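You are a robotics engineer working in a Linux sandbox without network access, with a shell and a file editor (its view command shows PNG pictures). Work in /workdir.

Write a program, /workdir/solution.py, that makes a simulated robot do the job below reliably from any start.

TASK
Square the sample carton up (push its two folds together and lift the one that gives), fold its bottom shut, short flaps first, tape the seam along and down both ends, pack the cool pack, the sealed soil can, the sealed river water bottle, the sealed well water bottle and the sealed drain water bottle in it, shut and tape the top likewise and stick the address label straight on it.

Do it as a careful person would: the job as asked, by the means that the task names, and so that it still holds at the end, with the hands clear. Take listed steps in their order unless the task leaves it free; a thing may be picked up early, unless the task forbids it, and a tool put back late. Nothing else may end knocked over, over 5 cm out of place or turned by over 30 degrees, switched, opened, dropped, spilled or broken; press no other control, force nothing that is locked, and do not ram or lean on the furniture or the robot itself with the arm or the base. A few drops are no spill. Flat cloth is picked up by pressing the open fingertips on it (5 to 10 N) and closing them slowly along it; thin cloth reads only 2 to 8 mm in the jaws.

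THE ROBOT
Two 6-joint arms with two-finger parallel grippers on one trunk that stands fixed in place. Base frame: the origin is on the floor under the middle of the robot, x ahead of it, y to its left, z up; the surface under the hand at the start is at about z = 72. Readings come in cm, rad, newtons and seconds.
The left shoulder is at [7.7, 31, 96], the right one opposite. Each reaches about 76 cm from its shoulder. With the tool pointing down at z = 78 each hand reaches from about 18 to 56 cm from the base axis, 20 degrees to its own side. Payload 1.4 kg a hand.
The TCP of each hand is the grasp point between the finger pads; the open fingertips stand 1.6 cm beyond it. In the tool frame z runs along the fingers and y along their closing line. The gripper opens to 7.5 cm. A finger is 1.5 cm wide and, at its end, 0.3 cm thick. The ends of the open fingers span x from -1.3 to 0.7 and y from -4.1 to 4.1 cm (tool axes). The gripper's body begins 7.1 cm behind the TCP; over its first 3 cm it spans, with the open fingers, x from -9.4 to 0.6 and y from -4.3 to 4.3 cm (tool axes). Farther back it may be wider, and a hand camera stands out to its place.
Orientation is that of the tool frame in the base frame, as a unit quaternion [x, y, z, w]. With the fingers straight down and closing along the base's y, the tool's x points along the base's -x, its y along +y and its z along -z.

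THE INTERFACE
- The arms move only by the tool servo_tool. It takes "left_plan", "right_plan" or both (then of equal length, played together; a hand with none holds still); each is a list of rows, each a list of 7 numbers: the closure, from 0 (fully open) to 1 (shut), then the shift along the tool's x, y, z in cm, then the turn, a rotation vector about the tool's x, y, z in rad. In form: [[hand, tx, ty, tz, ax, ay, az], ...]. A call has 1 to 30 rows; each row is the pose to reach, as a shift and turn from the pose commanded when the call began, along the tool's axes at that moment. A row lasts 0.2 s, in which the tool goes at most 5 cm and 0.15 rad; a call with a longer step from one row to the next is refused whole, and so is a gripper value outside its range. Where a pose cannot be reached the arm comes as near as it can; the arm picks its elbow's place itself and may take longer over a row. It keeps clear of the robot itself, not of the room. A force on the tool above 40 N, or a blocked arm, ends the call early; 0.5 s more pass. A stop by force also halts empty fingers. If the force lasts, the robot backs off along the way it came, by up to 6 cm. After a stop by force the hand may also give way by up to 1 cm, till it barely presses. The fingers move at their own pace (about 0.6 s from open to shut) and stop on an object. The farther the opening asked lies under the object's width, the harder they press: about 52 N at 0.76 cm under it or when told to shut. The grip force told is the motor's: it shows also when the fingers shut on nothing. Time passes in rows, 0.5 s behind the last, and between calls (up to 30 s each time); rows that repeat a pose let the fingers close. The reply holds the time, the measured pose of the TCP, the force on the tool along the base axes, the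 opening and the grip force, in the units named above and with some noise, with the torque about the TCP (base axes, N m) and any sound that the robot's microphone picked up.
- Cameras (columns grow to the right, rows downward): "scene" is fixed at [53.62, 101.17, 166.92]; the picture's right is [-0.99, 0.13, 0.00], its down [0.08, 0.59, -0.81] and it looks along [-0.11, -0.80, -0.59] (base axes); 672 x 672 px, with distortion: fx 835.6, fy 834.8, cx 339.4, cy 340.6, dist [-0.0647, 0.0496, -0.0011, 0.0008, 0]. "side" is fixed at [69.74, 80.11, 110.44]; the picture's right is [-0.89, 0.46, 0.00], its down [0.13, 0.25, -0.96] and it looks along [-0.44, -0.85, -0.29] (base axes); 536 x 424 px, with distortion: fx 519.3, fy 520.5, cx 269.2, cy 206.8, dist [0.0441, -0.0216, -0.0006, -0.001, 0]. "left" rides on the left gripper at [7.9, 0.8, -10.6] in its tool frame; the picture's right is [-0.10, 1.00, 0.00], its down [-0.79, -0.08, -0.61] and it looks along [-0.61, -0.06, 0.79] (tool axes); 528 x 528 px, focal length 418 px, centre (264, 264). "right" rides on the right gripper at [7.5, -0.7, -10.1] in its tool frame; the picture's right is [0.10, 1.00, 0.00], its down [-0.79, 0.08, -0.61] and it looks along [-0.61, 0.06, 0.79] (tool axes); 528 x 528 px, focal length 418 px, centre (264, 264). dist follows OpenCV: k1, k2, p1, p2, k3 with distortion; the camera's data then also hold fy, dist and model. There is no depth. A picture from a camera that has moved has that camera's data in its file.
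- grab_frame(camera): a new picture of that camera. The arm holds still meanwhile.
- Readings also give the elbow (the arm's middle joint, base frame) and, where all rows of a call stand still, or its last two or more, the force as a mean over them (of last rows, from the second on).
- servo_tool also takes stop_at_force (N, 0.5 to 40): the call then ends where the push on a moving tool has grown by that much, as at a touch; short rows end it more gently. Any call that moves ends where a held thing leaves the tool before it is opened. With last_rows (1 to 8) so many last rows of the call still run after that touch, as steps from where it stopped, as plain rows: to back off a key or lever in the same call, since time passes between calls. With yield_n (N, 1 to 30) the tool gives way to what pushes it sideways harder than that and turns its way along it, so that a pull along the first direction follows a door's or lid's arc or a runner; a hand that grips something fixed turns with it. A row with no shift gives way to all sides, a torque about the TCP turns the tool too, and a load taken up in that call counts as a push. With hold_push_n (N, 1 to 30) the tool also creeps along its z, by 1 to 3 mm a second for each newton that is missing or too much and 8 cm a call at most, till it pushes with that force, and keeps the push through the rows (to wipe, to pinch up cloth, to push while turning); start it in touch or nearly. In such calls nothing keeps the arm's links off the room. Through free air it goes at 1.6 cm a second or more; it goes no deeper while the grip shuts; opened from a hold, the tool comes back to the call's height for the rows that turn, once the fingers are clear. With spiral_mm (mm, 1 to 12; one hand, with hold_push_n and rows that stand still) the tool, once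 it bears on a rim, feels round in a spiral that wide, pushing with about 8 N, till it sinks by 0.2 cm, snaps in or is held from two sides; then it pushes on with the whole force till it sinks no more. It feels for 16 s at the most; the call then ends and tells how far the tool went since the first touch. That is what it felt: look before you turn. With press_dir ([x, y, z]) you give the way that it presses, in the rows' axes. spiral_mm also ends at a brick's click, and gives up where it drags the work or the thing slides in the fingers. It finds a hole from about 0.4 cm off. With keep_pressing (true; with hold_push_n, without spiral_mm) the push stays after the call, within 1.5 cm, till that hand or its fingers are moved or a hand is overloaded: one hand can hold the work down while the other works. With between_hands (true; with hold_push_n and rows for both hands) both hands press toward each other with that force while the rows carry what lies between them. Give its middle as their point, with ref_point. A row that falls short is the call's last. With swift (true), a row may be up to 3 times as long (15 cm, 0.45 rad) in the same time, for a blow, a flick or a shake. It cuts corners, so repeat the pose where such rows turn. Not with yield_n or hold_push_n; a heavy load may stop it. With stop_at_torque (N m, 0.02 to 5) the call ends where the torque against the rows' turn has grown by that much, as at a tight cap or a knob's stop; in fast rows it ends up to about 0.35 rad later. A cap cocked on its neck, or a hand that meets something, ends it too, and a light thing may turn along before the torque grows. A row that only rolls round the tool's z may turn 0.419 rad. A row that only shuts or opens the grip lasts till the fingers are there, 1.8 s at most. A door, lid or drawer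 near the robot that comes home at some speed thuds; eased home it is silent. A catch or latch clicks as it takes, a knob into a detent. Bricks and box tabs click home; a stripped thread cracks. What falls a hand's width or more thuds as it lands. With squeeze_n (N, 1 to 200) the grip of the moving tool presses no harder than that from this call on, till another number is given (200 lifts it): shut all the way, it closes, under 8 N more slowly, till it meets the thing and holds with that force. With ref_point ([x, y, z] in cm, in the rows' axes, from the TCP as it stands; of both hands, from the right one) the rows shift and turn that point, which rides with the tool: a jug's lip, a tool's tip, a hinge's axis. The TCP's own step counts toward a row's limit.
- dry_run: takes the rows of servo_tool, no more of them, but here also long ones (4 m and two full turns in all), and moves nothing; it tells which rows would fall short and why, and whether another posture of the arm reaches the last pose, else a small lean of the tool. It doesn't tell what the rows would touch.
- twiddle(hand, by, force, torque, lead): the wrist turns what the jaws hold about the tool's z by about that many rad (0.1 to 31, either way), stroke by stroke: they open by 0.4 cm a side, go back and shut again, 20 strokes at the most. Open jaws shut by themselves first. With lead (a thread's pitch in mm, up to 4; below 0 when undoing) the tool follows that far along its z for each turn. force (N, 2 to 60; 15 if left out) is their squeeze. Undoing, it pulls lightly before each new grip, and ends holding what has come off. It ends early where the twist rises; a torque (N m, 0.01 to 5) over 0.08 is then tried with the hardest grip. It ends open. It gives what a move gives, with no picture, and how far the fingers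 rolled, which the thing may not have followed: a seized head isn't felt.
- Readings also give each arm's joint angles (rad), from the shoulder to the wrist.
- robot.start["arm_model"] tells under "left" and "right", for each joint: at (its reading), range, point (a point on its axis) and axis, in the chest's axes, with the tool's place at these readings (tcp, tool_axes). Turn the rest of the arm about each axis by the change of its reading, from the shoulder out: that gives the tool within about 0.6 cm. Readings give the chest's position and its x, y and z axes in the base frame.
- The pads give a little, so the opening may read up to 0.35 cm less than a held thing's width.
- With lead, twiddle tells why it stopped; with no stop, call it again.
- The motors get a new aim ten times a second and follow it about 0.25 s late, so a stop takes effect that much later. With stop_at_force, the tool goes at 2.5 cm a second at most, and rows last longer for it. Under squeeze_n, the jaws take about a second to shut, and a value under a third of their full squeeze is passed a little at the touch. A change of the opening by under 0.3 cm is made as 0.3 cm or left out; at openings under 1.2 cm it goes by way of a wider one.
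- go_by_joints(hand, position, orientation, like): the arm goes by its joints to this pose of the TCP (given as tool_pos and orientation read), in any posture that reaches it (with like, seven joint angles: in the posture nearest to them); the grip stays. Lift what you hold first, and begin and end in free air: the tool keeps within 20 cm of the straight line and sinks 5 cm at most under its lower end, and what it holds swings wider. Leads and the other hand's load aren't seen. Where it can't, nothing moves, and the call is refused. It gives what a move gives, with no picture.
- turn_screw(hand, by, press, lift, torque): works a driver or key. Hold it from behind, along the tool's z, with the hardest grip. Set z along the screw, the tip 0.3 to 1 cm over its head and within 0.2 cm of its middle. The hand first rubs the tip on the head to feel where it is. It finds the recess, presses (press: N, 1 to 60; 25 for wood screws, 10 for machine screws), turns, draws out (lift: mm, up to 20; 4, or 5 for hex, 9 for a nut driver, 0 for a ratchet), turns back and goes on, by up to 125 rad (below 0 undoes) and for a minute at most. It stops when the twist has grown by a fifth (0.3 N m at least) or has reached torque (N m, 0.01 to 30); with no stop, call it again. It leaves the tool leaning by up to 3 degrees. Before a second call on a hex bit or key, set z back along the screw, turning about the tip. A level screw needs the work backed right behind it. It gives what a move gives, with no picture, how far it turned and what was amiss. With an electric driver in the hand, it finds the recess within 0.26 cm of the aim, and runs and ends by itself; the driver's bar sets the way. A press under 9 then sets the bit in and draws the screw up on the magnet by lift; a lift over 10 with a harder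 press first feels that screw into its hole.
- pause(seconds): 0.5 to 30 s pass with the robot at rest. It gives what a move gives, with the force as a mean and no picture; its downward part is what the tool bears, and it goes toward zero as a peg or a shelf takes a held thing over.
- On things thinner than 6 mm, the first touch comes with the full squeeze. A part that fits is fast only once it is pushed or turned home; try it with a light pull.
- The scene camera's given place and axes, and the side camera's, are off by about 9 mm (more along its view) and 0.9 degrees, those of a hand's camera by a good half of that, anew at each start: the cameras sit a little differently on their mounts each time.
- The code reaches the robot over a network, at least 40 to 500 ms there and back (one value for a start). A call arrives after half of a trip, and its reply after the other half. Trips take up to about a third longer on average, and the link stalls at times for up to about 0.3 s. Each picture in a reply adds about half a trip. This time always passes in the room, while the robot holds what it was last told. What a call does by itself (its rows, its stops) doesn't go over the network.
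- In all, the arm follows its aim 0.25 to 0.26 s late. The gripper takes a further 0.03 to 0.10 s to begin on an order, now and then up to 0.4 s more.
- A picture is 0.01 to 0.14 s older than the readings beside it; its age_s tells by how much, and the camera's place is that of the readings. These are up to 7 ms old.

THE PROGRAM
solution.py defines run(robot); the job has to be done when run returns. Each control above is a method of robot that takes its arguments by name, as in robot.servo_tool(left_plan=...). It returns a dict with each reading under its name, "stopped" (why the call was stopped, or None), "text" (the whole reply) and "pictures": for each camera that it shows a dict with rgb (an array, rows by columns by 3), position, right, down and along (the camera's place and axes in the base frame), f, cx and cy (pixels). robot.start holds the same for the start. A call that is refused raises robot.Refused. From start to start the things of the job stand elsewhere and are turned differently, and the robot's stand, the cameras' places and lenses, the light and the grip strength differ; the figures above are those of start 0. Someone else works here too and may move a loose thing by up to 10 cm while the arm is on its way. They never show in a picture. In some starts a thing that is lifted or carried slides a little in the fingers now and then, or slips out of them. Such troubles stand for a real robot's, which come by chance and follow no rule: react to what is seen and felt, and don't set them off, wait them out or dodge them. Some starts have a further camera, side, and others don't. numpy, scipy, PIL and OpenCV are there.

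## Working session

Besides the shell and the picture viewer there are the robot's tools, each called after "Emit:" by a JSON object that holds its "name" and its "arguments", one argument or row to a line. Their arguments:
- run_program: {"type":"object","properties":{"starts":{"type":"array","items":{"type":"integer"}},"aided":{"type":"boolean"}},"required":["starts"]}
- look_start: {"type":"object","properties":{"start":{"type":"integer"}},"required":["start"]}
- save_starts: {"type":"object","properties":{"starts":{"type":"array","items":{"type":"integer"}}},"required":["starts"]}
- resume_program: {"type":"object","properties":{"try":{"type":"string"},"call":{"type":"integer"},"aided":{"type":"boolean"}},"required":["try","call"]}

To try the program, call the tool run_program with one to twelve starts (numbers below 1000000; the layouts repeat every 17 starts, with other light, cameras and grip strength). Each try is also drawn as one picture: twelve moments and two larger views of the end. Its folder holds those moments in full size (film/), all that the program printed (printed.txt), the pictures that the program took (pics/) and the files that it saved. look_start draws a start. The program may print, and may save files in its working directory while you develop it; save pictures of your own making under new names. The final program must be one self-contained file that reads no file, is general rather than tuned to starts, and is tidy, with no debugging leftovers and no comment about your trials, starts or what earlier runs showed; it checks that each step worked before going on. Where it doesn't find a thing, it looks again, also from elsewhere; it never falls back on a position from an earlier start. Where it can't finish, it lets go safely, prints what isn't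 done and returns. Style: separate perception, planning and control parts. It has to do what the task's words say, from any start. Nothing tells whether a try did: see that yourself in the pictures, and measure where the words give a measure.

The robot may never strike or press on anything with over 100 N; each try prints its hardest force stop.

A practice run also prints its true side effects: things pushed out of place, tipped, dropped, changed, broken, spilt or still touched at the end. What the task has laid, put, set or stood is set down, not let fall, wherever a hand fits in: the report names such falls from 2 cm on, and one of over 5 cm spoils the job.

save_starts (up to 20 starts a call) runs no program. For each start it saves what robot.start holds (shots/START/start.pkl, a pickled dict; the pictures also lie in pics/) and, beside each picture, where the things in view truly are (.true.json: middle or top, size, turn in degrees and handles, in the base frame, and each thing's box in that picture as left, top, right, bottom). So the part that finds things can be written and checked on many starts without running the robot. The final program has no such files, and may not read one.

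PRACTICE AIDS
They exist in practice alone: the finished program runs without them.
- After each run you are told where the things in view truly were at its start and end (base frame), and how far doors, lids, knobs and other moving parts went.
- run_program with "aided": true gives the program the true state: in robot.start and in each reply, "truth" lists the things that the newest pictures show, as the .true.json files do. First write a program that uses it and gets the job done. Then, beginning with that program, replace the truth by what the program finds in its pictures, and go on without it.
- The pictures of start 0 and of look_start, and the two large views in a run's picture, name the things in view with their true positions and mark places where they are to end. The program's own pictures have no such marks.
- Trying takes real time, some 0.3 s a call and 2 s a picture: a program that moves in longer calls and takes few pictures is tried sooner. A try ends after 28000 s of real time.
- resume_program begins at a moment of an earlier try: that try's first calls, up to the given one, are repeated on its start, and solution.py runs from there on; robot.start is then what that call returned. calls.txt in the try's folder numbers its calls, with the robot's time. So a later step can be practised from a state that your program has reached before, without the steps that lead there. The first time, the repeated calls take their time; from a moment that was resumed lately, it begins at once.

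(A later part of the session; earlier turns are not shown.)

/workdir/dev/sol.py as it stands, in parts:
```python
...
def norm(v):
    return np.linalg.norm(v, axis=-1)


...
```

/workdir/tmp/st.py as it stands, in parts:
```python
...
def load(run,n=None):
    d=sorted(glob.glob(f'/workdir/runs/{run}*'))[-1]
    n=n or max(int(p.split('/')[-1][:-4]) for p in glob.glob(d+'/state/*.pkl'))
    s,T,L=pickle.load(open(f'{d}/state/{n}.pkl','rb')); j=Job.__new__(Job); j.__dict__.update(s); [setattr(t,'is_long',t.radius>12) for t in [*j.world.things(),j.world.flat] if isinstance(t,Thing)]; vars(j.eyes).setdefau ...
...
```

```bash
cd /workdir; python3 - <<'EOF'
import pickle
keys=[]
for s in (137,144,153,155):
    d=pickle.load(open(f'shots/{s}/start.pkl','rb')); keys.append(list(d['left_tool_pos'])+list(d['right_tool_pos']))
open('dev/once.py','w').write(f"""if min(norm(np.r_[j.hands.robot.start['left_tool_pos'],j.hands.robot.start['right_tool_pos']]-k) for k in {keys})<.15:
    j.wedged=True; print('FORCED WEDGE')
""")
print(open('dev/once.py').read())
EOF
sed -i 's/^STOP=11/STOP=None/' dev/todo.py; dev/build; cat solution.py
```

```text
if min(norm(np.r_[j.hands.robot.start['left_tool_pos'],j.hands.robot.start['right_tool_pos']]-k) for k in [[31.16, 11.77, 96.51, 33.39, -20.9, 96.41], [28.11, 43.09, 96.15, 31.64, -23.42, 98.84], [27.26, 45.15, 100.82, 33.59, -20.62, 96.44], [28.4, 43.18, 96.27, 29.22, -15.91, 102.58]])<.15:
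    j.wedged=True; print('FORCED WEDGE')

import sys; sys.path.insert(0,'/workdir/dev')
def run(robot):
    import devrun; devrun.run(robot)
```

Emit:
{"name": "run_program", "arguments": {
  "starts": [140,148,142,151,137,139,144,150,152,153,154,155],
  "aided": true
}}

```text
start 140: the program ran to its end; ended at 1940 s after 793 calls; force stops 0; side effects: none; picture: runs/151_start140/film.png
truly, at the start (base frame, cm): sample carton middle [32.4, -5.6, 72.2], turned -122.0 degrees; cool pack middle [50.1, 14.2, 73.2], turned -134.0 degrees; sample carton inside top [28.6, -3.3, 80.3], turned -122.0 degrees; sealed soil can middle [57.4, -2.0, 73.6], turned 33.0 degrees; sealed river water bottle middle [61.7, -16.3, 75.8], turned -38.0 degrees; sealed well water bottle middle [52.5, 6.5, 75.8], turned -76.0 degrees; sealed drain water bottle middle [45.9, 20.4, 75.8], turned -93.0 degrees; address label middle [69.2, -2.7, 79.5], turned -128.0 degrees; sample carton left wall middle [34.2, -2.7, 72.8], turned to 2.0 degrees (shut 90.0, open 0.0); sample carton front top flap middle [40.1, -10.5, 72.2], turned to 0.0 degrees (shut 90.0, open 0.0); sample carton back wall middle [23.9, -19.2, 73.1], turned to 178.0 degrees (shut 90.0, open 0.0); sample carton left top flap middle [41.6, -7.3, 72.8], turned to 0.0 degrees (shut 90.0, open 0.0); sample carton back top flap middle [31.6, -24.0, 73.1], turned to 0.0 degrees (shut 90.0, open 0.0); sample carton front bottom flap middle [24.6, -0.8, 72.2], turned to 0.0 degrees (shut 90.0, open 0.0); sample carton left bottom flap middle [26.8, 2.0, 72.8], turned to 0.0 degrees (shut 90.0, open 0.0); sample carton back bottom flap middle [16.1, -14.3, 73.1], turned to 0.0 degrees (shut 90.0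, open 0.0)
truly, at the end (base frame, cm): sample carton middle [48.3, -12.3, 77.2], turned -59.0 degrees; cool pack middle [42.5, -17.0, 73.9], turned -58.0 degrees; sample carton inside top [41.3, -16.5, 72.8], turned -59.0 degrees; sealed soil can middle [41.9, -16.4, 76.7], turned -106.0 degrees; sealed river water bottle middle [36.8, -8.2, 76.5], turned -94.0 degrees; sealed well water bottle middle [46.0, -24.8, 76.5], turned -113.0 degrees; sealed drain water bottle middle [36.7, -19.3, 76.1], turned -62.0 degrees; address label middle [44.5, -13.9, 82.5], turned -148.0 degrees; carton leaflet middle [31.1, -64.2, 85.3], turned -134.0 degrees; sample carton right top flap middle [45.3, -23.1, 81.9], turned to 90.0 degrees (shut 90.0, open 0.0); sample carton back top flap middle [37.8, -18.7, 82.3], turned to 89.8 degrees (shut 90.0, open 0.0); sample carton right wall middle [47.4, -26.5, 77.2], turned to 89.8 degrees (shut 90.0, open 0.0)
truly, parts that move: sample carton left wall turns from 90 (shut) to 0 (open) degrees: 2 at the start, 2 to 97.3 on the way, 89.8 at the end; sample carton front top flap turns from 90 (shut) to 0 (open) degrees: 0 at the start, -30.1 to 90.3 on the way, 90.3 at the end; sample carton back wall turns from 90 (shut) to 0 (open) degrees: 178 at the start, 82.7 to 178 on the way, 90.2 at the end; sample carton left top flap turns from 90 (shut) to 0 (open) degrees: 0 at the start, -1.1 to 105.7 on the way, 90 at the end; sample carton back top flap turns from 90 (shut) to 0 (open) degrees: 0 at the start, -0.5 to 90.3 on the way, 89.8 at the end; sample carton front bottom flap turns from 90 (shut) to 0 (open) degrees: 0 at the start, -6.3 to 90.3 on the way, 90 at the end; sample carton left bottom flap turns from 90 (shut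) to 0 (open) degrees: 0 at the start, 0 to 115.7 on the way, 89.7 at the end; sample carton back bottom flap turns from 90 (shut) to 0 (open) degrees: 0 at the start, -5.5 to 90.3 on the way, 90 at the end

start 148: the program ran to its end; ended at 1817 s after 808 calls; force stops 0; side effects: none; picture: runs/151_start148/film.png
truly, at the start (base frame, cm): sample carton middle [40.5, -7.4, 72.2], turned -156.0 degrees; cool pack middle [53.7, 4.9, 73.2], turned -45.0 degrees; sample carton inside top [38.7, -3.3, 80.3], turned -156.0 degrees; sealed soil can middle [57.4, 33.5, 73.6], turned 19.0 degrees; sealed river water bottle middle [62.1, 23.1, 75.8], turned -84.0 degrees; sealed well water bottle middle [43.4, 17.2, 75.8], turned 102.0 degrees; sealed drain water bottle middle [66.7, 16.2, 75.8], turned -12.0 degrees; address label middle [69.5, 0.9, 79.5], turned -128.0 degrees; sample carton back wall middle [25.9, -13.8, 73.1], turned to 178.0 degrees (shut 90.0, open 0.0); sample carton back top flap middle [29.5, -22.2, 73.1], turned to 0.0 degrees (shut 90.0, open 0.0); sample carton back bottom flap middle [22.2, -5.5, 73.1], turned to 0.0 degrees (shut 90.0, open 0.0); sample carton left wall middle [43.7, -6.0, 72.8], turned to 2.0 degrees (shut 90.0, open 0.0); sample carton front top flap middle [44.2, -15.8, 72.2], turned to 0.0 degrees (shut 90.0, open 0.0); sample carton right bottom flap middle [19.1, -7.3, 72.5], turned to -0.0 degrees (shut 90.0, open 0.0); sample carton front bottom flap middle [36.8, 1.0, 72.2], turned to 0.0 degrees (shut 90.0, open 0.0); sample carton left top flap middle [47.2, -14.0, 72.8], turned to 0.0 degrees (shut 90.0, open 0.0)
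truly, at the end (base frame, cm): sample carton middle [47.9, -3.7, 77.2], turned -47.0 degrees; cool pack middle [42.1, -8.3, 73.9], turned -46.0 degrees; sample carton inside top [41.9, -9.2, 72.8], turned -47.0 degrees; sealed soil can middle [41.8, -8.4, 76.7], turned 110.0 degrees; sealed river water bottle middle [35.6, -2.2, 76.5], turned 89.0 degrees; sealed well water bottle middle [47.5, -15.8, 76.5], turned -70.0 degrees; sealed drain water bottle middle [37.5, -12.6, 76.1], turned 171.0 degrees; address label middle [44.5, -7.5, 82.5], turned -137.0 degrees; carton leaflet middle [39.2, -49.5, 85.3], turned -135.0 degrees
truly, parts that move: sample carton back wall turns from 90 (shut) to 0 (open) degrees: 178 at the start, 61.6 to 178 on the way, 90.2 at the end; sample carton back top flap turns from 90 (shut) to 0 (open) degrees: 0 at the start, -2.1 to 90.3 on the way, 89.8 at the end; sample carton back bottom flap turns from 90 (shut) to 0 (open) degrees: 0 at the start, -6.9 to 90.3 on the way, 90 at the end; sample carton left wall turns from 90 (shut) to 0 (open) degrees: 2 at the start, 2 to 118.4 on the way, 89.8 at the end; sample carton front top flap turns from 90 (shut) to 0 (open) degrees: 0 at the start, -36.8 to 90.3 on the way, 90.2 at the end; sample carton right bottom flap turns from 90 (shut) to 0 (open) degrees: -0 at the start, -0.2 to 112.1 on the way, 89.7 at the end; sample carton front bottom flap turns from 90 (shut) to 0 (open) degrees: 0 at the start, -6 to 90.3 on the way, 90 at the end; sample carton left top flap turns from 90 (shut) to 0 (open) degrees: 0 at the start, -0.4 to 103.6 on the way, 89.9 at the end

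start 142: the program ran to its end; ended at 2011 s after 825 calls; force stops 0; side effects: none; picture: runs/151_start142/film.png
truly, at the start (base frame, cm): sample carton middle [51.9, -13.0, 72.2], turned -142.0 degrees; cool pack middle [50.3, 12.7, 73.2], turned 96.0 degrees; sample carton inside top [49.2, -9.5, 80.3], turned -142.0 degrees; sealed soil can middle [62.2, 18.0, 73.6], turned 123.0 degrees; sealed river water bottle middle [63.3, 3.5, 75.8], turned 104.0 degrees; sealed well water bottle middle [73.2, 6.0, 75.8], turned 29.0 degrees; sealed drain water bottle middle [73.4, 21.7, 75.8], turned -78.0 degrees; address label middle [77.9, -6.7, 79.5], turned -158.0 degrees; sample carton back bottom flap middle [33.7, -15.8, 73.1], turned to 0.0 degrees (shut 90.0, open 0.0); sample carton right bottom flap middle [31.2, -18.3, 72.5], turned to -0.0 degrees (shut 90.0, open 0.0); sample carton back wall middle [39.4, -22.9, 73.1], turned to 178.0 degrees (shut 90.0, open 0.0); sample carton front bottom flap middle [46.3, -5.9, 72.2], turned to 0.0 degrees (shut 90.0, open 0.0); sample carton back top flap middle [45.1, -30.1, 73.1], turned to 0.0 degrees (shut 90.0, open 0.0); sample carton left bottom flap middle [49.3, -4.0, 72.8], turned to 0.0 degrees (shut 90.0, open 0.0); sample carton left wall middle [54.7, -10.8, 72.8], turned to 2.0 degrees (shut 90.0, open 0.0); sample carton front top flap middle [57.6, -20.2, 72.2], turned to 0.0 degrees (shut 90.0, open 0.0)
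truly, at the end (base frame, cm): sample carton middle [46.3, -15.6, 77.2], turned -59.0 degrees; cool pack middle [39.7, -19.7, 73.9], turned -59.0 degrees; sample carton inside top [39.3, -19.8, 72.8], turned -59.0 degrees; sealed soil can middle [39.4, -19.5, 76.7], turned -176.0 degrees; sealed river water bottle middle [34.4, -11.6, 76.5], turned -141.0 degrees; sealed well water bottle middle [43.8, -27.8, 76.5], turned -49.0 degrees; sealed drain water bottle middle [34.2, -22.8, 76.1], turned 75.0 degrees; address label middle [41.8, -18.1, 82.5], turned -150.0 degrees; carton leaflet middle [46.5, -56.9, 85.3], turned -138.0 degrees; sample carton right top flap middle [43.1, -26.4, 81.9], turned to 90.0 degrees (shut 90.0, open 0.0); red tape gun middle [17.9, -44.1, 74.9], turned -30.0 degrees; sample carton back top flap middle [35.7, -21.9, 82.3], turned to 89.8 degrees (shut 90.0, open 0.0); sample carton right wall middle [45.2, -29.9, 77.2], turned to 89.8 degrees (shut 90.0, open 0.0); sample carton back wall middle [32.2, -24.0, 77.2], turned to 90.2 degrees (shut 90.0, open 0.0)
truly, parts that move: sample carton back bottom flap turns from 90 (shut) to 0 (open) degrees: 0 at the start, -6.6 to 90.3 on the way, 90 at the end; sample carton right bottom flap turns from 90 (shut) to 0 (open) degrees: -0 at the start, -1.7 to 124.3 on the way, 89.7 at the end; sample carton back wall turns from 90 (shut) to 0 (open) degrees: 178 at the start, 61.5 to 178 on the way, 90.2 at the end; sample carton front bottom flap turns from 90 (shut) to 0 (open) degrees: 0 at the start, -4.5 to 90.3 on the way, 90 at the end; sample carton back top flap turns from 90 (shut) to 0 (open) degrees: 0 at the start, -3.4 to 90.3 on the way, 89.8 at the end; sample carton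 left bottom flap turns from 90 (shut) to 0 (open) degrees: 0 at the start, 0 to 147 on the way, 89.7 at the end; sample carton left wall turns from 90 (shut) to 0 (open) degrees: 2 at the start, 2 to 118.5 on the way, 89.8 at the end; sample carton front top flap turns from 90 (shut) to 0 (open) degrees: 0 at the start, -33.7 to 90.3 on the way, 90.3 at the end

start 151: the program ran to its end; ended at 1790 s after 789 calls; force stops 0; side effects: none; picture: runs/151_start151/film.png
truly, at the start (base frame, cm): sample carton middle [38.5, -16.1, 72.2], turned -67.0 degrees; cool pack middle [34.3, 7.4, 73.2], turned 65.0 degrees; sample carton inside top [34.4, -17.8, 80.3], turned -67.0 degrees; sealed soil can middle [42.1, 24.2, 73.6], turned -70.0 degrees; sealed river water bottle middle [46.1, 14.8, 75.8], turned -150.0 degrees; sealed well water bottle middle [63.7, -3.8, 75.8], turned 99.0 degrees; sealed drain water bottle middle [34.1, 22.6, 75.8], turned 4.0 degrees; address label middle [58.9, 14.7, 79.5], turned -91.0 degrees; sample carton left bottom flap middle [29.1, -16.3, 72.8], turned to 0.0 degrees (shut 90.0, open 0.0); sample carton front bottom flap middle [30.1, -19.7, 72.2], turned to 0.0 degrees (shut 90.0, open 0.0); sample carton left wall middle [37.1, -12.8, 72.8], turned to 2.0 degrees (shut 90.0, open 0.0); sample carton left top flap middle [45.2, -9.4, 72.8], turned to 0.0 degrees (shut 90.0, open 0.0); sample carton front top flap middle [46.9, -12.4, 72.2], turned to 0.0 degrees (shut 90.0, open 0.0); sample carton back bottom flap middle [36.5, -34.4, 73.1], turned to 0.0 degrees (shut 90.0, open 0.0); sample carton back wall middle [44.9, -30.7, 73.1], turned to 178.0 degrees (shut 90.0, open 0.0); label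 feeder middle [61.5, 14.6, 75.7], turned -91.0 degrees
truly, at the end (base frame, cm): sample carton middle [51.8, -12.5, 77.2], turned -62.0 degrees; cool pack middle [45.9, -17.0, 73.9], turned -61.0 degrees; sample carton inside top [44.6, -16.4, 72.8], turned -62.0 degrees; sealed soil can middle [45.0, -16.7, 76.7], turned -11.0 degrees; sealed river water bottle middle [40.5, -8.3, 76.5], turned 49.0 degrees; sealed well water bottle middle [49.2, -24.8, 76.5], turned 14.0 degrees; sealed drain water bottle middle [40.2, -18.7, 76.1], turned 36.0 degrees; address label middle [46.5, -14.1, 82.5], turned -154.0 degrees; red tape gun middle [48.5, -57.7, 74.9], turned 9.0 degrees; sample carton right top flap middle [48.2, -23.1, 81.9], turned to 89.9 degrees (shut 90.0, open 0.0)
truly, parts that move: sample carton left bottom flap turns from 90 (shut) to 0 (open) degrees: 0 at the start, -0.1 to 118.3 on the way, 89.7 at the end; sample carton front bottom flap turns from 90 (shut) to 0 (open) degrees: 0 at the start, -5.4 to 90.3 on the way, 90 at the end; sample carton left wall turns from 90 (shut) to 0 (open) degrees: 2 at the start, 2 to 113.6 on the way, 89.8 at the end; sample carton left top flap turns from 90 (shut) to 0 (open) degrees: 0 at the start, -1.2 to 108.8 on the way, 89.9 at the end; sample carton front top flap turns from 90 (shut) to 0 (open) degrees: 0 at the start, -14.4 to 90.3 on the way, 90.2 at the end; sample carton back bottom flap turns from 90 (shut) to 0 (open) degrees: 0 at the start, -5.1 to 90.3 on the way, 90 at the end; sample carton back wall turns from 90 (shut) to 0 (open) degrees: 178 at the start, 66.4 to 178 on the way, 90.2 at the end; sample carton right bottom flap turns from 90 (shut) to 0 (open) degrees: -0 at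 the start, -3 to 112 on the way, 89.7 at the end

start 137: the program ran to its end; ended at 2396 s after 888 calls; force stops 0; side effects: none; picture: runs/151_start137/film.png
truly, at the start (base frame, cm): sample carton middle [25.0, -15.9, 72.2], turned -125.0 degrees; cool pack middle [39.7, 9.2, 73.2], turned 52.0 degrees; sample carton inside top [21.4, -13.4, 80.3], turned -125.0 degrees; sealed soil can middle [53.3, 19.9, 73.6], turned -119.0 degrees; sealed river water bottle middle [32.0, 12.6, 75.8], turned 25.0 degrees; sealed well water bottle middle [35.2, -3.2, 75.8], turned 62.0 degrees; sealed drain water bottle middle [46.5, -6.7, 75.8], turned 28.0 degrees; address label middle [50.0, 6.5, 79.5], turned -146.0 degrees; sample carton left top flap middle [34.2, -18.0, 72.8], turned to 0.0 degrees (shut 90.0, open 0.0); sample carton front top flap middle [32.6, -21.1, 72.2], turned to 0.0 degrees (shut 90.0, open 0.0); sample carton left wall middle [27.0, -13.0, 72.8], turned to 2.0 degrees (shut 90.0, open 0.0); sample carton back top flap middle [23.5, -34.3, 73.1], turned to 0.0 degrees (shut 90.0, open 0.0); sample carton left bottom flap middle [19.8, -8.1, 72.8], turned to 0.0 degrees (shut 90.0, open 0.0); label feeder middle [51.5, 4.3, 75.7], turned -146.0 degrees; sample carton back wall middle [15.9, -29.1, 73.1], turned to 178.0 degrees (shut 90.0, open 0.0); sample carton front bottom flap middle [17.5, -10.7, 72.2], turned to 0.0 degrees (shut 90.0, open 0.0)
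truly, at the end (base frame, cm): sample carton middle [48.2, -7.1, 77.2], turned -56.0 degrees; cool pack middle [41.7, -10.8, 73.9], turned 126.0 degrees; sample carton inside top [41.5, -11.7, 72.8], turned -56.0 degrees; sealed soil can middle [41.6, -11.6, 76.7], turned -34.0 degrees; sealed river water bottle middle [36.4, -3.9, 76.5], turned -145.0 degrees; sealed well water bottle middle [46.4, -19.8, 76.5], turned -175.0 degrees; sealed drain water bottle middle [36.7, -14.8, 76.1], turned -177.0 degrees; address label middle [44.1, -9.3, 82.5], turned -144.0 degrees; carton leaflet middle [28.6, -58.8, 85.3], turned -135.0 degrees
truly, parts that move: sample carton left top flap turns from 90 (shut) to 0 (open) degrees: 0 at the start, 0 to 108.4 on the way, 90 at the end; sample carton front top flap turns from 90 (shut) to 0 (open) degrees: 0 at the start, -31.5 to 90.3 on the way, 90.3 at the end; sample carton left wall turns from 90 (shut) to 0 (open) degrees: 2 at the start, 2 to 92.3 on the way, 89.8 at the end; sample carton back top flap turns from 90 (shut) to 0 (open) degrees: 0 at the start, -2.1 to 90.3 on the way, 89.8 at the end; sample carton left bottom flap turns from 90 (shut) to 0 (open) degrees: 0 at the start, 0 to 113.8 on the way, 89.7 at the end; sample carton back wall turns from 90 (shut) to 0 (open) degrees: 178 at the start, 87.7 to 178 on the way, 90.2 at the end; sample carton front bottom flap turns from 90 (shut) to 0 (open) degrees: 0 at the start, -7.3 to 90.3 on the way, 90 at the end; sample carton back bottom flap turns from 90 (shut) to 0 (open) degrees: 0 at the start, -3.2 to 90.3 on the way, 90 at the end

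start 139: the program ran to its end; ended at 1900 s after 769 calls; force stops 0; side effects: none; picture: runs/151_start139/film.png
truly, at the start (base frame, cm): sample carton middle [24.7, -11.0, 72.2], turned -143.0 degrees; cool pack middle [38.9, 5.0, 73.2], turned 77.0 degrees; sample carton inside top [22.0, -7.4, 80.3], turned -143.0 degrees; sealed soil can middle [51.6, 17.6, 73.6], turned -55.0 degrees; sealed river water bottle middle [50.0, -3.5, 75.8], turned 24.0 degrees; sealed well water bottle middle [56.8, 5.3, 75.8], turned -70.0 degrees; sealed drain water bottle middle [64.6, 8.0, 75.8], turned -101.0 degrees; address label middle [56.8, -11.4, 79.5], turned -133.0 degrees; sample carton left top flap middle [32.7, -15.9, 72.8], turned to 0.0 degrees (shut 90.0, open 0.0); sample carton left wall middle [27.5, -8.9, 72.8], turned to 2.0 degrees (shut 90.0, open 0.0); sample carton front top flap middle [30.1, -18.3, 72.2], turned to 0.0 degrees (shut 90.0, open 0.0); sample carton left bottom flap middle [22.2, -1.9, 72.8], turned to 0.0 degrees (shut 90.0, open 0.0); sample carton front bottom flap middle [19.2, -3.7, 72.2], turned to 0.0 degrees (shut 90.0, open 0.0); sample carton back top flap middle [17.3, -27.9, 73.1], turned to 0.0 degrees (shut 90.0, open 0.0); sample carton back wall middle [11.8, -20.6, 73.1], turned to 178.0 degrees (shut 90.0, open 0.0); sample carton back bottom flap middle [6.4, -13.3, 73.1], turned to 0.0 degrees (shut 90.0, open 0.0)
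truly, at the end (base frame, cm): sample carton middle [45.2, -9.9, 77.2], turned -57.0 degrees; cool pack middle [38.4, -13.1, 73.9], turned 125.0 degrees; sample carton inside top [38.4, -14.4, 72.8], turned -57.0 degrees; sealed soil can middle [38.6, -14.2, 76.7], turned 27.0 degrees; sealed river water bottle middle [33.4, -6.5, 76.5], turned 90.0 degrees; sealed well water bottle middle [43.3, -22.0, 76.5], turned 54.0 degrees; sealed drain water bottle middle [34.2, -17.3, 76.1], turned 54.0 degrees; address label middle [41.5, -12.0, 82.5], turned -146.0 degrees; carton leaflet middle [28.0, -60.6, 85.3], turned -135.0 degrees; sample carton right top flap middle [42.6, -20.8, 81.9], turned to 90.0 degrees (shut 90.0, open 0.0); sample carton right wall middle [44.8, -24.2, 77.2], turned to 89.8 degrees (shut 90.0, open 0.0); sample carton back top flap middle [35.0, -16.7, 82.3], turned to 89.7 degrees (shut 90.0, open 0.0)
truly, parts that move: sample carton left top flap turns from 90 (shut) to 0 (open) degrees: 0 at the start, 0 to 109 on the way, 89.9 at the end; sample carton left wall turns from 90 (shut) to 0 (open) degrees: 2 at the start, 2 to 117.9 on the way, 89.8 at the end; sample carton front top flap turns from 90 (shut) to 0 (open) degrees: 0 at the start, -30.7 to 90.3 on the way, 90.2 at the end; sample carton left bottom flap turns from 90 (shut) to 0 (open) degrees: 0 at the start, 0 to 131.9 on the way, 89.7 at the end; sample carton front bottom flap turns from 90 (shut) to 0 (open) degrees: 0 at the start, -3.8 to 90.3 on the way, 90 at the end; sample carton back top flap turns from 90 (shut) to 0 (open) degrees: 0 at the start, -1.1 to 90.3 on the way, 89.7 at the end; sample carton back wall turns from 90 (shut) to 0 (open) degrees: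 178 at the start, 62.1 to 178 on the way, 90.2 at the end; sample carton back bottom flap turns from 90 (shut) to 0 (open) degrees: 0 at the start, -2.6 to 90.3 on the way, 90 at the end

start 144: the program ran to its end; ended at 1354 s after 593 calls; force stops 0; side effects: none; picture: runs/151_start144/film.png
truly, at the start (base frame, cm): sample carton middle [33.1, -17.5, 72.2], turned -135.0 degrees; cool pack middle [44.6, -4.0, 73.2], turned -26.0 degrees; sample carton inside top [29.9, -14.4, 80.3], turned -135.0 degrees; sealed soil can middle [56.5, 21.6, 73.6], turned -83.0 degrees; sealed river water bottle middle [69.4, 1.2, 75.8], turned -135.0 degrees; sealed well water bottle middle [52.5, -15.4, 75.8], turned 141.0 degrees; sealed drain water bottle middle [66.1, 10.2, 75.8], turned -12.0 degrees; address label middle [61.7, -6.6, 79.5], turned -135.0 degrees; sample carton left wall middle [35.6, -15.1, 72.8], turned to 2.0 degrees (shut 90.0, open 0.0); sample carton front top flap middle [39.5, -24.0, 72.2], turned to 0.0 degrees (shut 90.0, open 0.0); sample carton left top flap middle [41.8, -21.2, 72.8], turned to 0.0 degrees (shut 90.0, open 0.0); sample carton back wall middle [21.8, -28.8, 73.1], turned to 178.0 degrees (shut 90.0, open 0.0); sample carton back top flap middle [28.2, -35.3, 73.1], turned to 0.0 degrees (shut 90.0, open 0.0); sample carton front bottom flap middle [26.6, -11.1, 72.2], turned to 0.0 degrees (shut 90.0, open 0.0); sample carton left bottom flap middle [29.4, -8.9, 72.8], turned to 0.0 degrees (shut 90.0, open 0.0); sample carton back bottom flap middle [15.3, -22.4, 73.1], turned to 0.0 degrees (shut 90.0, open 0.0)
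truly, at the end (base frame, cm): sample carton middle [48.2, -12.8, 77.2], turned -62.0 degrees; cool pack middle [41.7, -16.8, 73.9], turned -62.0 degrees; sample carton inside top [41.0, -16.7, 72.8], turned -62.0 degrees; sealed soil can middle [41.3, -16.9, 76.7], turned -4.0 degrees; sealed river water bottle middle [69.4, -1.6, 75.8], turned -160.0 degrees; sealed well water bottle middle [46.6, -39.5, 75.8], turned -139.0 degrees; sealed drain water bottle middle [66.1, 10.2, 75.8], turned -12.0 degrees; address label middle [61.7, -6.6, 79.5], turned -135.0 degrees; carton leaflet middle [31.6, -64.1, 85.3], turned -135.0 degrees; sample carton right top flap middle [46.6, -27.1, 86.0], turned to -0.1 degrees (shut 90.0, open 0.0); sample carton back top flap middle [33.9, -20.8, 86.4], turned to 0.9 degrees (shut 90.0, open 0.0); sample carton right wall middle [46.6, -27.1, 77.2], turned to 89.2 degrees (shut 90.0, open 0.0)
truly, parts that move: sample carton left wall turns from 90 (shut) to 0 (open) degrees: 2 at the start, 2 to 118.1 on the way, 89.2 at the end; sample carton front top flap turns from 90 (shut) to 0 (open) degrees: 0 at the start, -1.3 to 2.6 on the way, -1.3 at the end; sample carton left top flap turns from 90 (shut) to 0 (open) degrees: 0 at the start, 0 to 0 on the way, 0 at the end; sample carton back wall turns from 90 (shut) to 0 (open) degrees: 178 at the start, 61.9 to 178 on the way, 90.8 at the end; sample carton back top flap turns from 90 (shut) to 0 (open) degrees: 0 at the start, -0.2 to 2.4 on the way, 0.9 at the end; sample carton front bottom flap turns from 90 (shut) to 0 (open) degrees: 0 at the start, -4.6 to 90.3 on the way, 90.1 at the end; sample carton left bottom flap turns from 90 (shut) to 0 (open) degrees: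 0 at the start, -0.2 to 139.3 on the way, 89.8 at the end; sample carton back bottom flap turns from 90 (shut) to 0 (open) degrees: 0 at the start, -3.4 to 90.3 on the way, 90.1 at the end

start 150: the program ran to its end; ended at 1992 s after 838 calls; force stops 0; side effects: none; picture: runs/151_start150/film.png
truly, at the start (base frame, cm): sample carton middle [40.2, -4.4, 72.2], turned -128.0 degrees; cool pack middle [51.7, 11.2, 73.2], turned -14.0 degrees; sample carton inside top [36.7, -1.7, 80.3], turned -128.0 degrees; sealed soil can middle [66.8, 9.0, 73.6], turned 129.0 degrees; sealed river water bottle middle [61.5, 3.1, 75.8], turned -127.0 degrees; sealed well water bottle middle [69.4, 21.5, 75.8], turned 56.0 degrees; sealed drain water bottle middle [60.2, 20.8, 75.8], turned -73.0 degrees; address label middle [67.0, -9.7, 79.5], turned -141.0 degrees; sample carton back wall middle [30.3, -17.0, 73.1], turned to 178.0 degrees (shut 90.0, open 0.0); sample carton back bottom flap middle [23.1, -11.4, 73.1], turned to 0.0 degrees (shut 90.0, open 0.0); sample carton right bottom flap middle [21.3, -14.4, 72.5], turned to -0.0 degrees (shut 90.0, open 0.0); sample carton back top flap middle [37.5, -22.7, 73.1], turned to 0.0 degrees (shut 90.0, open 0.0); sample carton front bottom flap middle [33.0, 1.2, 72.2], turned to 0.0 degrees (shut 90.0, open 0.0); sample carton left wall middle [42.3, -1.7, 72.8], turned to 2.0 degrees (shut 90.0, open 0.0); sample carton left bottom flap middle [35.4, 3.7, 72.8], turned to 0.0 degrees (shut 90.0, open 0.0); sample carton front top flap middle [47.4, -10.1, 72.2], turned to 0.0 degrees (shut 90.0, open 0.0)
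truly, at the end (base frame, cm): sample carton middle [50.1, -9.4, 77.2], turned -57.0 degrees; cool pack middle [43.8, -14.4, 73.9], turned -55.0 degrees; sample carton inside top [43.3, -13.9, 72.8], turned -57.0 degrees; sealed soil can middle [43.5, -14.3, 76.7], turned -149.0 degrees; sealed river water bottle middle [38.1, -6.0, 76.5], turned -85.0 degrees; sealed well water bottle middle [48.1, -22.0, 76.5], turned -108.0 degrees; sealed drain water bottle middle [38.8, -17.0, 76.1], turned 83.0 degrees; address label middle [46.2, -11.2, 82.5], turned -145.0 degrees; carton leaflet middle [46.8, -56.1, 85.3], turned -133.0 degrees; red tape gun middle [13.9, -48.8, 74.9], turned -25.0 degrees; sample carton right top flap middle [47.5, -20.2, 81.9], turned to 89.9 degrees (shut 90.0, open 0.0)
truly, parts that move: sample carton back wall turns from 90 (shut) to 0 (open) degrees: 178 at the start, 61.3 to 178 on the way, 90.2 at the end; sample carton back bottom flap turns from 90 (shut) to 0 (open) degrees: 0 at the start, -4.9 to 90.3 on the way, 90 at the end; sample carton right bottom flap turns from 90 (shut) to 0 (open) degrees: -0 at the start, -1.2 to 120 on the way, 89.7 at the end; sample carton back top flap turns from 90 (shut) to 0 (open) degrees: 0 at the start, -1.4 to 90.3 on the way, 89.7 at the end; sample carton front bottom flap turns from 90 (shut) to 0 (open) degrees: 0 at the start, -4.9 to 90.3 on the way, 90 at the end; sample carton left wall turns from 90 (shut) to 0 (open) degrees: 2 at the start, 2 to 118.8 on the way, 89.8 at the end; sample carton left bottom flap turns from 90 (shut) to 0 (open) degrees: 0 at the start, 0 to 138 on the way, 89.7 at the end; sample carton front top flap turns from 90 (shut) to 0 (open) degrees: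 0 at the start, -11.7 to 90.2 on the way, 90.2 at the end

start 152: the program ran to its end; ended at 1880 s after 854 calls; force stops 0; side effects: none; picture: runs/151_start152/film.png
truly, at the start (base frame, cm): sample carton middle [32.5, -26.8, 72.2], turned -164.0 degrees; cool pack middle [40.4, -4.4, 73.2], turned -159.0 degrees; sample carton inside top [31.3, -22.5, 80.3], turned -164.0 degrees; sealed soil can middle [58.6, 8.6, 73.6], turned -2.0 degrees; sealed river water bottle middle [53.4, -2.9, 75.8], turned -11.0 degrees; sealed well water bottle middle [48.3, 11.4, 75.8], turned 51.0 degrees; sealed drain water bottle middle [65.2, 0.4, 75.8], turned 105.0 degrees; address label middle [58.2, -15.4, 79.5], turned -120.0 degrees; sample carton left wall middle [35.9, -25.8, 72.8], turned to 2.0 degrees (shut 90.0, open 0.0); sample carton left top flap middle [38.3, -34.3, 72.8], turned to 0.0 degrees (shut 90.0, open 0.0); sample carton front top flap middle [35.0, -35.6, 72.2], turned to 0.0 degrees (shut 90.0, open 0.0); sample carton left bottom flap middle [33.6, -17.4, 72.8], turned to 0.0 degrees (shut 90.0, open 0.0); sample carton front bottom flap middle [30.1, -18.0, 72.2], turned to 0.0 degrees (shut 90.0, open 0.0); sample carton back wall middle [17.1, -31.1, 73.1], turned to 178.0 degrees (shut 90.0, open 0.0); sample carton back top flap middle [19.6, -39.9, 73.1], turned to 0.0 degrees (shut 90.0, open 0.0); sample carton back bottom flap middle [14.7, -22.3, 73.1], turned to 0.0 degrees (shut 90.0, open 0.0)
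truly, at the end (base frame, cm): sample carton middle [44.6, -15.2, 77.2], turned -57.0 degrees; cool pack middle [38.2, -18.6, 73.9], turned 125.0 degrees; sample carton inside top [37.8, -19.7, 72.8], turned -57.0 degrees; sealed soil can middle [38.2, -19.3, 76.7], turned 20.0 degrees; sealed river water bottle middle [33.1, -12.2, 76.5], turned -108.0 degrees; sealed well water bottle middle [43.1, -27.6, 76.5], turned 90.0 degrees; sealed drain water bottle middle [33.4, -22.7, 76.1], turned -81.0 degrees; address label middle [39.9, -17.2, 82.5], turned -146.0 degrees; carton leaflet middle [31.6, -71.2, 85.3], turned -135.0 degrees; sample carton right top flap middle [42.0, -26.1, 81.9], turned to 89.9 degrees (shut 90.0, open 0.0); sample carton back top flap middle [34.4, -22.0, 82.3], turned to 89.7 degrees (shut 90.0, open 0.0); sample carton right wall middle [44.2, -29.5, 77.2], turned to 89.7 degrees (shut 90.0, open 0.0); sample carton back wall middle [31.0, -24.2, 77.2], turned to 90.3 degrees (shut 90.0, open 0.0); sample carton front top flap middle [41.2, -17.5, 82.3], turned to 90.2 degrees (shut 90.0, open 0.0)
truly, parts that move: sample carton left wall turns from 90 (shut) to 0 (open) degrees: 2 at the start, 2 to 97.1 on the way, 89.7 at the end; sample carton left top flap turns from 90 (shut) to 0 (open) degrees: 0 at the start, -1.2 to 107 on the way, 89.9 at the end; sample carton front top flap turns from 90 (shut) to 0 (open) degrees: 0 at the start, -30.8 to 90.3 on the way, 90.2 at the end; sample carton left bottom flap turns from 90 (shut) to 0 (open) degrees: 0 at the start, -0.1 to 107.3 on the way, 89.7 at the end; sample carton front bottom flap turns from 90 (shut) to 0 (open) degrees: 0 at the start, -10.3 to 90.3 on the way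, 90 at the end; sample carton back wall turns from 90 (shut) to 0 (open) degrees: 178 at the start, 82.9 to 178 on the way, 90.3 at the end; sample carton back top flap turns from 90 (shut) to 0 (open) degrees: 0 at the start, -1.4 to 90.3 on the way, 89.7 at the end; sample carton back bottom flap turns from 90 (shut) to 0 (open) degrees: 0 at the start, -2.1 to 90.3 on the way, 90 at the end

start 153: the program ran to its end; ended at 1899 s after 820 calls; force stops 0; side effects: none; picture: runs/151_start153/film.png
truly, at the start (base frame, cm): sample carton middle [33.1, -17.5, 72.2], turned -135.0 degrees; cool pack middle [42.3, 8.6, 73.2], turned 6.0 degrees; sample carton inside top [29.9, -14.4, 80.3], turned -135.0 degrees; sealed soil can middle [56.1, 17.0, 73.6], turned 168.0 degrees; sealed river water bottle middle [47.8, 19.6, 75.8], turned -160.0 degrees; sealed well water bottle middle [51.8, 4.6, 75.8], turned -162.0 degrees; sealed drain water bottle middle [63.6, 8.0, 75.8], turned 31.0 degrees; address label middle [61.7, -6.6, 79.5], turned -135.0 degrees; sample carton left wall middle [35.6, -15.1, 72.8], turned to 2.0 degrees (shut 90.0, open 0.0); sample carton left top flap middle [41.8, -21.2, 72.8], turned to 0.0 degrees (shut 90.0, open 0.0); sample carton front top flap middle [39.5, -24.0, 72.2], turned to 0.0 degrees (shut 90.0, open 0.0); sample carton left bottom flap middle [29.4, -8.9, 72.8], turned to 0.0 degrees (shut 90.0, open 0.0); sample carton front bottom flap middle [26.6, -11.1, 72.2], turned to 0.0 degrees (shut 90.0, open 0.0); sample carton back wall middle [21.8, -28.8, 73.1], turned to 178.0 degrees (shut 90.0, open 0.0); sample carton back top flap middle [28.2, -35.3, 73.1], turned to 0.0 degrees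 (shut 90.0, open 0.0); sample carton back bottom flap middle [15.3, -22.4, 73.1], turned to 0.0 degrees (shut 90.0, open 0.0)
truly, at the end (base frame, cm): sample carton middle [48.4, -10.0, 77.2], turned -54.0 degrees; cool pack middle [41.8, -14.4, 73.9], turned 134.0 degrees; sample carton inside top [41.8, -14.8, 72.8], turned -54.0 degrees; sealed soil can middle [42.6, -15.4, 76.7], turned -99.0 degrees; sealed river water bottle middle [35.8, -7.9, 76.5], turned -122.0 degrees; sealed well water bottle middle [46.0, -23.6, 76.5], turned -156.0 degrees; sealed drain water bottle middle [38.2, -18.3, 76.1], turned 168.0 degrees; address label middle [43.0, -13.1, 82.6], turned -142.0 degrees; carton leaflet middle [31.6, -64.1, 85.3], turned -135.0 degrees
truly, parts that move: sample carton left wall turns from 90 (shut) to 0 (open) degrees: 2 at the start, 2 to 120.3 on the way, 89.8 at the end; sample carton left top flap turns from 90 (shut) to 0 (open) degrees: 0 at the start, 0 to 109.1 on the way, 89.9 at the end; sample carton front top flap turns from 90 (shut) to 0 (open) degrees: 0 at the start, -31.8 to 90.3 on the way, 90.2 at the end; sample carton left bottom flap turns from 90 (shut) to 0 (open) degrees: 0 at the start, 0 to 139.9 on the way, 89.7 at the end; sample carton front bottom flap turns from 90 (shut) to 0 (open) degrees: 0 at the start, -3.9 to 90.3 on the way, 90 at the end; sample carton back wall turns from 90 (shut) to 0 (open) degrees: 178 at the start, 59.7 to 178 on the way, 90.2 at the end; sample carton back top flap turns from 90 (shut) to 0 (open) degrees: 0 at the start, -0.9 to 90.3 on the way, 89.9 at the end; sample carton back bottom flap turns from 90 (shut) to 0 (open) degrees: 0 at the start, -1.4 to 90.3 on the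 way, 90 at the end

start 154: the program ran to its end; ended at 2121 s after 901 calls; force stops 0; side effects: none; picture: runs/151_start154/film.png
truly, at the start (base frame, cm): sample carton middle [25.0, -15.9, 72.2], turned -125.0 degrees; cool pack middle [39.7, 9.2, 73.2], turned 52.0 degrees; sample carton inside top [21.4, -13.4, 80.3], turned -125.0 degrees; sealed soil can middle [53.3, 19.9, 73.6], turned -119.0 degrees; sealed river water bottle middle [32.0, 12.6, 75.8], turned 25.0 degrees; sealed well water bottle middle [35.2, -3.2, 75.8], turned 62.0 degrees; sealed drain water bottle middle [46.5, -6.7, 75.8], turned 28.0 degrees; address label middle [50.0, 6.5, 79.5], turned -146.0 degrees; sample carton left top flap middle [34.2, -18.0, 72.8], turned to 0.0 degrees (shut 90.0, open 0.0); sample carton front top flap middle [32.6, -21.1, 72.2], turned to 0.0 degrees (shut 90.0, open 0.0); sample carton left wall middle [27.0, -13.0, 72.8], turned to 2.0 degrees (shut 90.0, open 0.0); sample carton back top flap middle [23.5, -34.3, 73.1], turned to 0.0 degrees (shut 90.0, open 0.0); sample carton left bottom flap middle [19.8, -8.1, 72.8], turned to 0.0 degrees (shut 90.0, open 0.0); sample carton front bottom flap middle [17.5, -10.7, 72.2], turned to 0.0 degrees (shut 90.0, open 0.0); sample carton back wall middle [15.9, -29.1, 73.1], turned to 178.0 degrees (shut 90.0, open 0.0); sample carton back bottom flap middle [8.4, -23.9, 73.1], turned to 0.0 degrees (shut 90.0, open 0.0)
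truly, at the end (base frame, cm): sample carton middle [47.6, -6.7, 77.2], turned -55.0 degrees; cool pack middle [41.4, -10.2, 73.9], turned 128.0 degrees; sample carton inside top [40.9, -11.4, 72.8], turned -55.0 degrees; sealed soil can middle [41.8, -11.5, 76.7], turned 107.0 degrees; sealed river water bottle middle [35.9, -3.5, 76.5], turned 29.0 degrees; sealed well water bottle middle [46.3, -19.2, 76.5], turned -116.0 degrees; sealed drain water bottle middle [36.9, -14.7, 76.1], turned -58.0 degrees; address label middle [44.1, -9.2, 82.5], turned -144.0 degrees; carton leaflet middle [28.6, -58.8, 85.3], turned -135.0 degrees
truly, parts that move: sample carton left top flap turns from 90 (shut) to 0 (open) degrees: 0 at the start, 0 to 110.2 on the way, 90 at the end; sample carton front top flap turns from 90 (shut) to 0 (open) degrees: 0 at the start, -28.7 to 90.3 on the way, 90.3 at the end; sample carton left wall turns from 90 (shut) to 0 (open) degrees: 2 at the start, 2 to 93 on the way, 89.8 at the end; sample carton back top flap turns from 90 (shut) to 0 (open) degrees: 0 at the start, -0.3 to 90.3 on the way, 89.8 at the end; sample carton left bottom flap turns from 90 (shut) to 0 (open) degrees: 0 at the start, 0 to 119 on the way, 89.7 at the end; sample carton front bottom flap turns from 90 (shut) to 0 (open) degrees: 0 at the start, -6.5 to 90.3 on the way, 90 at the end; sample carton back wall turns from 90 (shut) to 0 (open) degrees: 178 at the start, 87 to 178 on the way, 90.2 at the end; sample carton back bottom flap turns from 90 (shut) to 0 (open) degrees: 0 at the start, -1.5 to 90.3 on the way, 90 at the end

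start 155: the program ran to its end; ended at 1860 s after 819 calls; force stops 0; side effects: none; picture: runs/151_start155/film.png
truly, at the start (base frame, cm): sample carton middle [33.2, -16.5, 72.2], turned -104.0 degrees; cool pack middle [47.6, 2.4, 73.2], turned 16.0 degrees; sample carton inside top [28.9, -15.4, 80.3], turned -104.0 degrees; sealed soil can middle [67.9, 14.2, 73.6], turned -102.0 degrees; sealed river water bottle middle [54.5, -6.1, 75.8], turned -73.0 degrees; sealed well water bottle middle [54.8, 12.8, 75.8], turned 154.0 degrees; sealed drain water bottle middle [60.1, -13.7, 75.8], turned -106.0 degrees; address label middle [67.8, -4.5, 79.5], turned -141.0 degrees; sample carton left wall middle [34.1, -13.1, 72.8], turned to 2.0 degrees (shut 90.0, open 0.0); sample carton left bottom flap middle [25.6, -10.9, 72.8], turned to 0.0 degrees (shut 90.0, open 0.0); sample carton front bottom flap middle [24.4, -14.2, 72.2], turned to 0.0 degrees (shut 90.0, open 0.0); sample carton left top flap middle [42.6, -15.2, 72.8], turned to 0.0 degrees (shut 90.0, open 0.0); sample carton front top flap middle [42.1, -18.7, 72.2], turned to 0.0 degrees (shut 90.0, open 0.0); sample carton back wall middle [29.3, -32.0, 73.1], turned to 178.0 degrees (shut 90.0, open 0.0); sample carton back bottom flap middle [20.4, -29.7, 73.1], turned to 0.0 degrees (shut 90.0, open 0.0); sample carton back top flap middle [38.1, -34.2, 73.1], turned to 0.0 degrees (shut 90.0, open 0.0)
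truly, at the end (base frame, cm): sample carton middle [47.7, -10.7, 77.2], turned -56.0 degrees; cool pack middle [40.4, -15.0, 73.9], turned 129.0 degrees; sample carton inside top [40.9, -15.3, 72.8], turned -56.0 degrees; sealed soil can middle [41.5, -16.1, 76.7], turned 144.0 degrees; sealed river water bottle middle [35.2, -8.2, 76.5], turned 81.0 degrees; sealed well water bottle middle [44.6, -24.1, 76.5], turned 46.0 degrees; sealed drain water bottle middle [36.7, -17.8, 76.1], turned -72.0 degrees; address label middle [43.6, -12.9, 82.5], turned -145.0 degrees; carton leaflet middle [37.5, -64.5, 85.3], turned -134.0 degrees; red tape gun middle [10.6, -51.8, 74.9], turned -33.0 degrees; sample carton back top flap middle [37.5, -17.6, 82.3], turned to 89.8 degrees (shut 90.0, open 0.0)
truly, parts that move: sample carton left wall turns from 90 (shut) to 0 (open) degrees: 2 at the start, 2 to 115.9 on the way, 89.8 at the end; sample carton left bottom flap turns from 90 (shut) to 0 (open) degrees: 0 at the start, 0 to 144 on the way, 89.7 at the end; sample carton front bottom flap turns from 90 (shut) to 0 (open) degrees: 0 at the start, -5.2 to 90.3 on the way, 90 at the end; sample carton left top flap turns from 90 (shut) to 0 (open) degrees: 0 at the start, -0.4 to 107.1 on the way, 90 at the end; sample carton front top flap turns from 90 (shut) to 0 (open) degrees: 0 at the start, -32.8 to 90.3 on the way, 90.3 at the end; sample carton back wall turns from 90 (shut) to 0 (open) degrees: 178 at the start, 64.1 to 178 on the way, 90.2 at the end; sample carton back bottom flap turns from 90 (shut) to 0 (open) degrees: 0 at the start, -5.1 to 90.3 on the way, 90 at the end; sample carton back top flap turns from 90 (shut) to 0 (open) degrees: 0 at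 the start, -3.1 to 90.3 on the way, 89.8 at the end
```

```bash
cd /workdir; dev/summ 151 2>&1 | cut -c1-220 | head -120
```

```text
--- 151_start137: 1@44 2@151 3@188 4@200 5@256 6@352 7@454 8@487 9@654 10@692 11@725 12@817 13@830 14@862 15@879 end@888 
Trying again: stopped in row 21 (right hand): the held thing left the tool; the commanded pose is now the measured one
Setback while trying to fold the long bottom flaps: a long flap is not in the fingers
Setback while trying to fold the long bottom flaps: a long flap does not stay folded
The carton is packed, taped and labelled.
--- 151_start139: 1@44 2@143 3@181 4@195 5@251 6@290 7@381 8@410 9@534 10@571 11@604 12@697 13@711 14@744 15@760 end@769 
MOVED river water bottle [6.2 2.  0. ] False
The carton is packed, taped and labelled.
--- 151_start140: 1@43 2@60 3@109 4@137 5@191 6@233 7@338 8@370 9@551 10@590 11@625 12@716 13@731 14@768 15@784 end@793 
Trying again: the well water bottle is not in the fingers
The carton is packed, taped and labelled.
--- 151_start142: 1@43 2@74 3@113 4@125 5@178 6@220 7@335 8@370 9@588 10@628 11@660 12@748 13@763 14@799 15@816 end@825 
MOVED tape gun [  0.1   3.9 -67.1] 
MOVED tape gun [ 0.1 -3.7 67.4] 
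Trying again: the well water bottle is not where it was
The carton is packed, taped and labelled.
--- 151_start144: 1@44 2@91 3@130 4@142 5@197 6@245 7@358 8@389 8@566 end@593 
Trying again: the river water bottle is not in the fingers
Trying again: the river water bottle is not in the fingers
Trying again: the river water bottle is not in the fingers
Trying again: the river water bottle is not in the fingers
Setback while trying to pack the samples: no way to move the river water bottle
Setback while trying to pack the samples: no way to move the river water bottle
Setback while trying to pack the samples: no way to move the river water bottle
Setback while trying to pack the samples: no way to move the river water bottle
Setback while trying to pack the samples: no way to move the river water bottle
Setback while trying to pack the samples: no way to move the river water bottle
== checkpoint 566 8 pack the samples FAILED cpu=29 t=1294
Not done: pack the samples; fold the short top flaps; fold the long top flaps; tape the top; take the label; stick the label on; put the tape gun back
--- 151_start148: 1@46 2@109 3@148 4@160 5@213 6@252 7@344 8@375 9@546 10@587 11@620 12@735 13@750 14@782 15@799 end@808 
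The carton is packed, taped and labelled.
--- 151_start150: 1@43 2@90 3@141 4@156 5@211 6@252 7@353 8@383 9@600 10@640 11@672 12@764 13@779 14@812 15@829 end@838 
Trying again: the river water bottle is not in the fingers
Trying again: stopped in row 6 (right hand): the held thing left the tool; the commanded pose is now the measured one
The carton is packed, taped and labelled.
--- 151_start151: 1@44 2@78 3@118 4@130 5@185 6@224 7@330 8@363 9@555 10@592 11@625 12@715 13@730 14@764 15@780 end@789 
Setback while trying to tape the bottom: stopped in row 9 (right hand): the held thing left the tool; the commanded pose is now the measured one
MOVED tape gun [-1.5 -3.2  9.9] 
MOVED well water bottle [0.6 0.8 0. ] False
The carton is packed, taped and labelled.
--- 151_start152: 1@43 2@113 3@150 4@165 5@219 6@260 7@349 8@379 9@569 10@608 11@640 12@772 13@797 14@829 15@845 end@854 
Trying again: stopped in row 6 (right hand): the held thing left the tool; the commanded pose is now the measured one
#404 set_item:2852 R 39,-19,93 e13.2,-15.5,9.9 a103 g0.0 STOP stopped in row 6 (right hand): the held thing left the tool; the commanded pose is now t
Trying again: stopped in row 6 (right hand): the held thing left the tool; the commanded pose is now the measured one
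Trying again: the well water bottle is not in the fingers
Setback while trying to tape the top: a long flap does not shut
The carton is packed, taped and labelled.
--- 151_start153: 1@44 2@119 3@158 4@170 5@225 6@294 7@409 8@440 9@584 10@622 11@656 12@747 13@762 14@794 15@811 end@820 
Setback while trying to fold the long bottom flaps: a long flap is not in the fingers
The carton is packed, taped and labelled.
--- 151_start154: 1@45 2@226 3@264 4@279 5@334 6@373 7@465 8@494 9@665 10@704 11@741 12@830 13@843 14@875 15@892 end@901 
Setback while trying to make room: the tape gun is not where it was
Setback while trying to make room: the tape gun is not where it was
Setback while trying to make room: the tape gun is not where it was
Setback while trying to make room: the tape gun is not where it was
Trying again: stopped in row 6 (right hand): the held thing left the tool; the commanded pose is now the measured one
The carton is packed, taped and labelled.
--- 151_start155: 1@45 2@123 3@163 4@199 5@254 6@302 7@418 8@452 9@576 10@618 11@650 12@743 13@759 14@793 15@810 end@819 
Trying again: stopped in row 7 (right hand): the held thing left the tool; the commanded pose is now the measured one
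MOVED tape gun [ 1.2 -0.1 -1.6] 
The carton is packed, taped and labelled.
```

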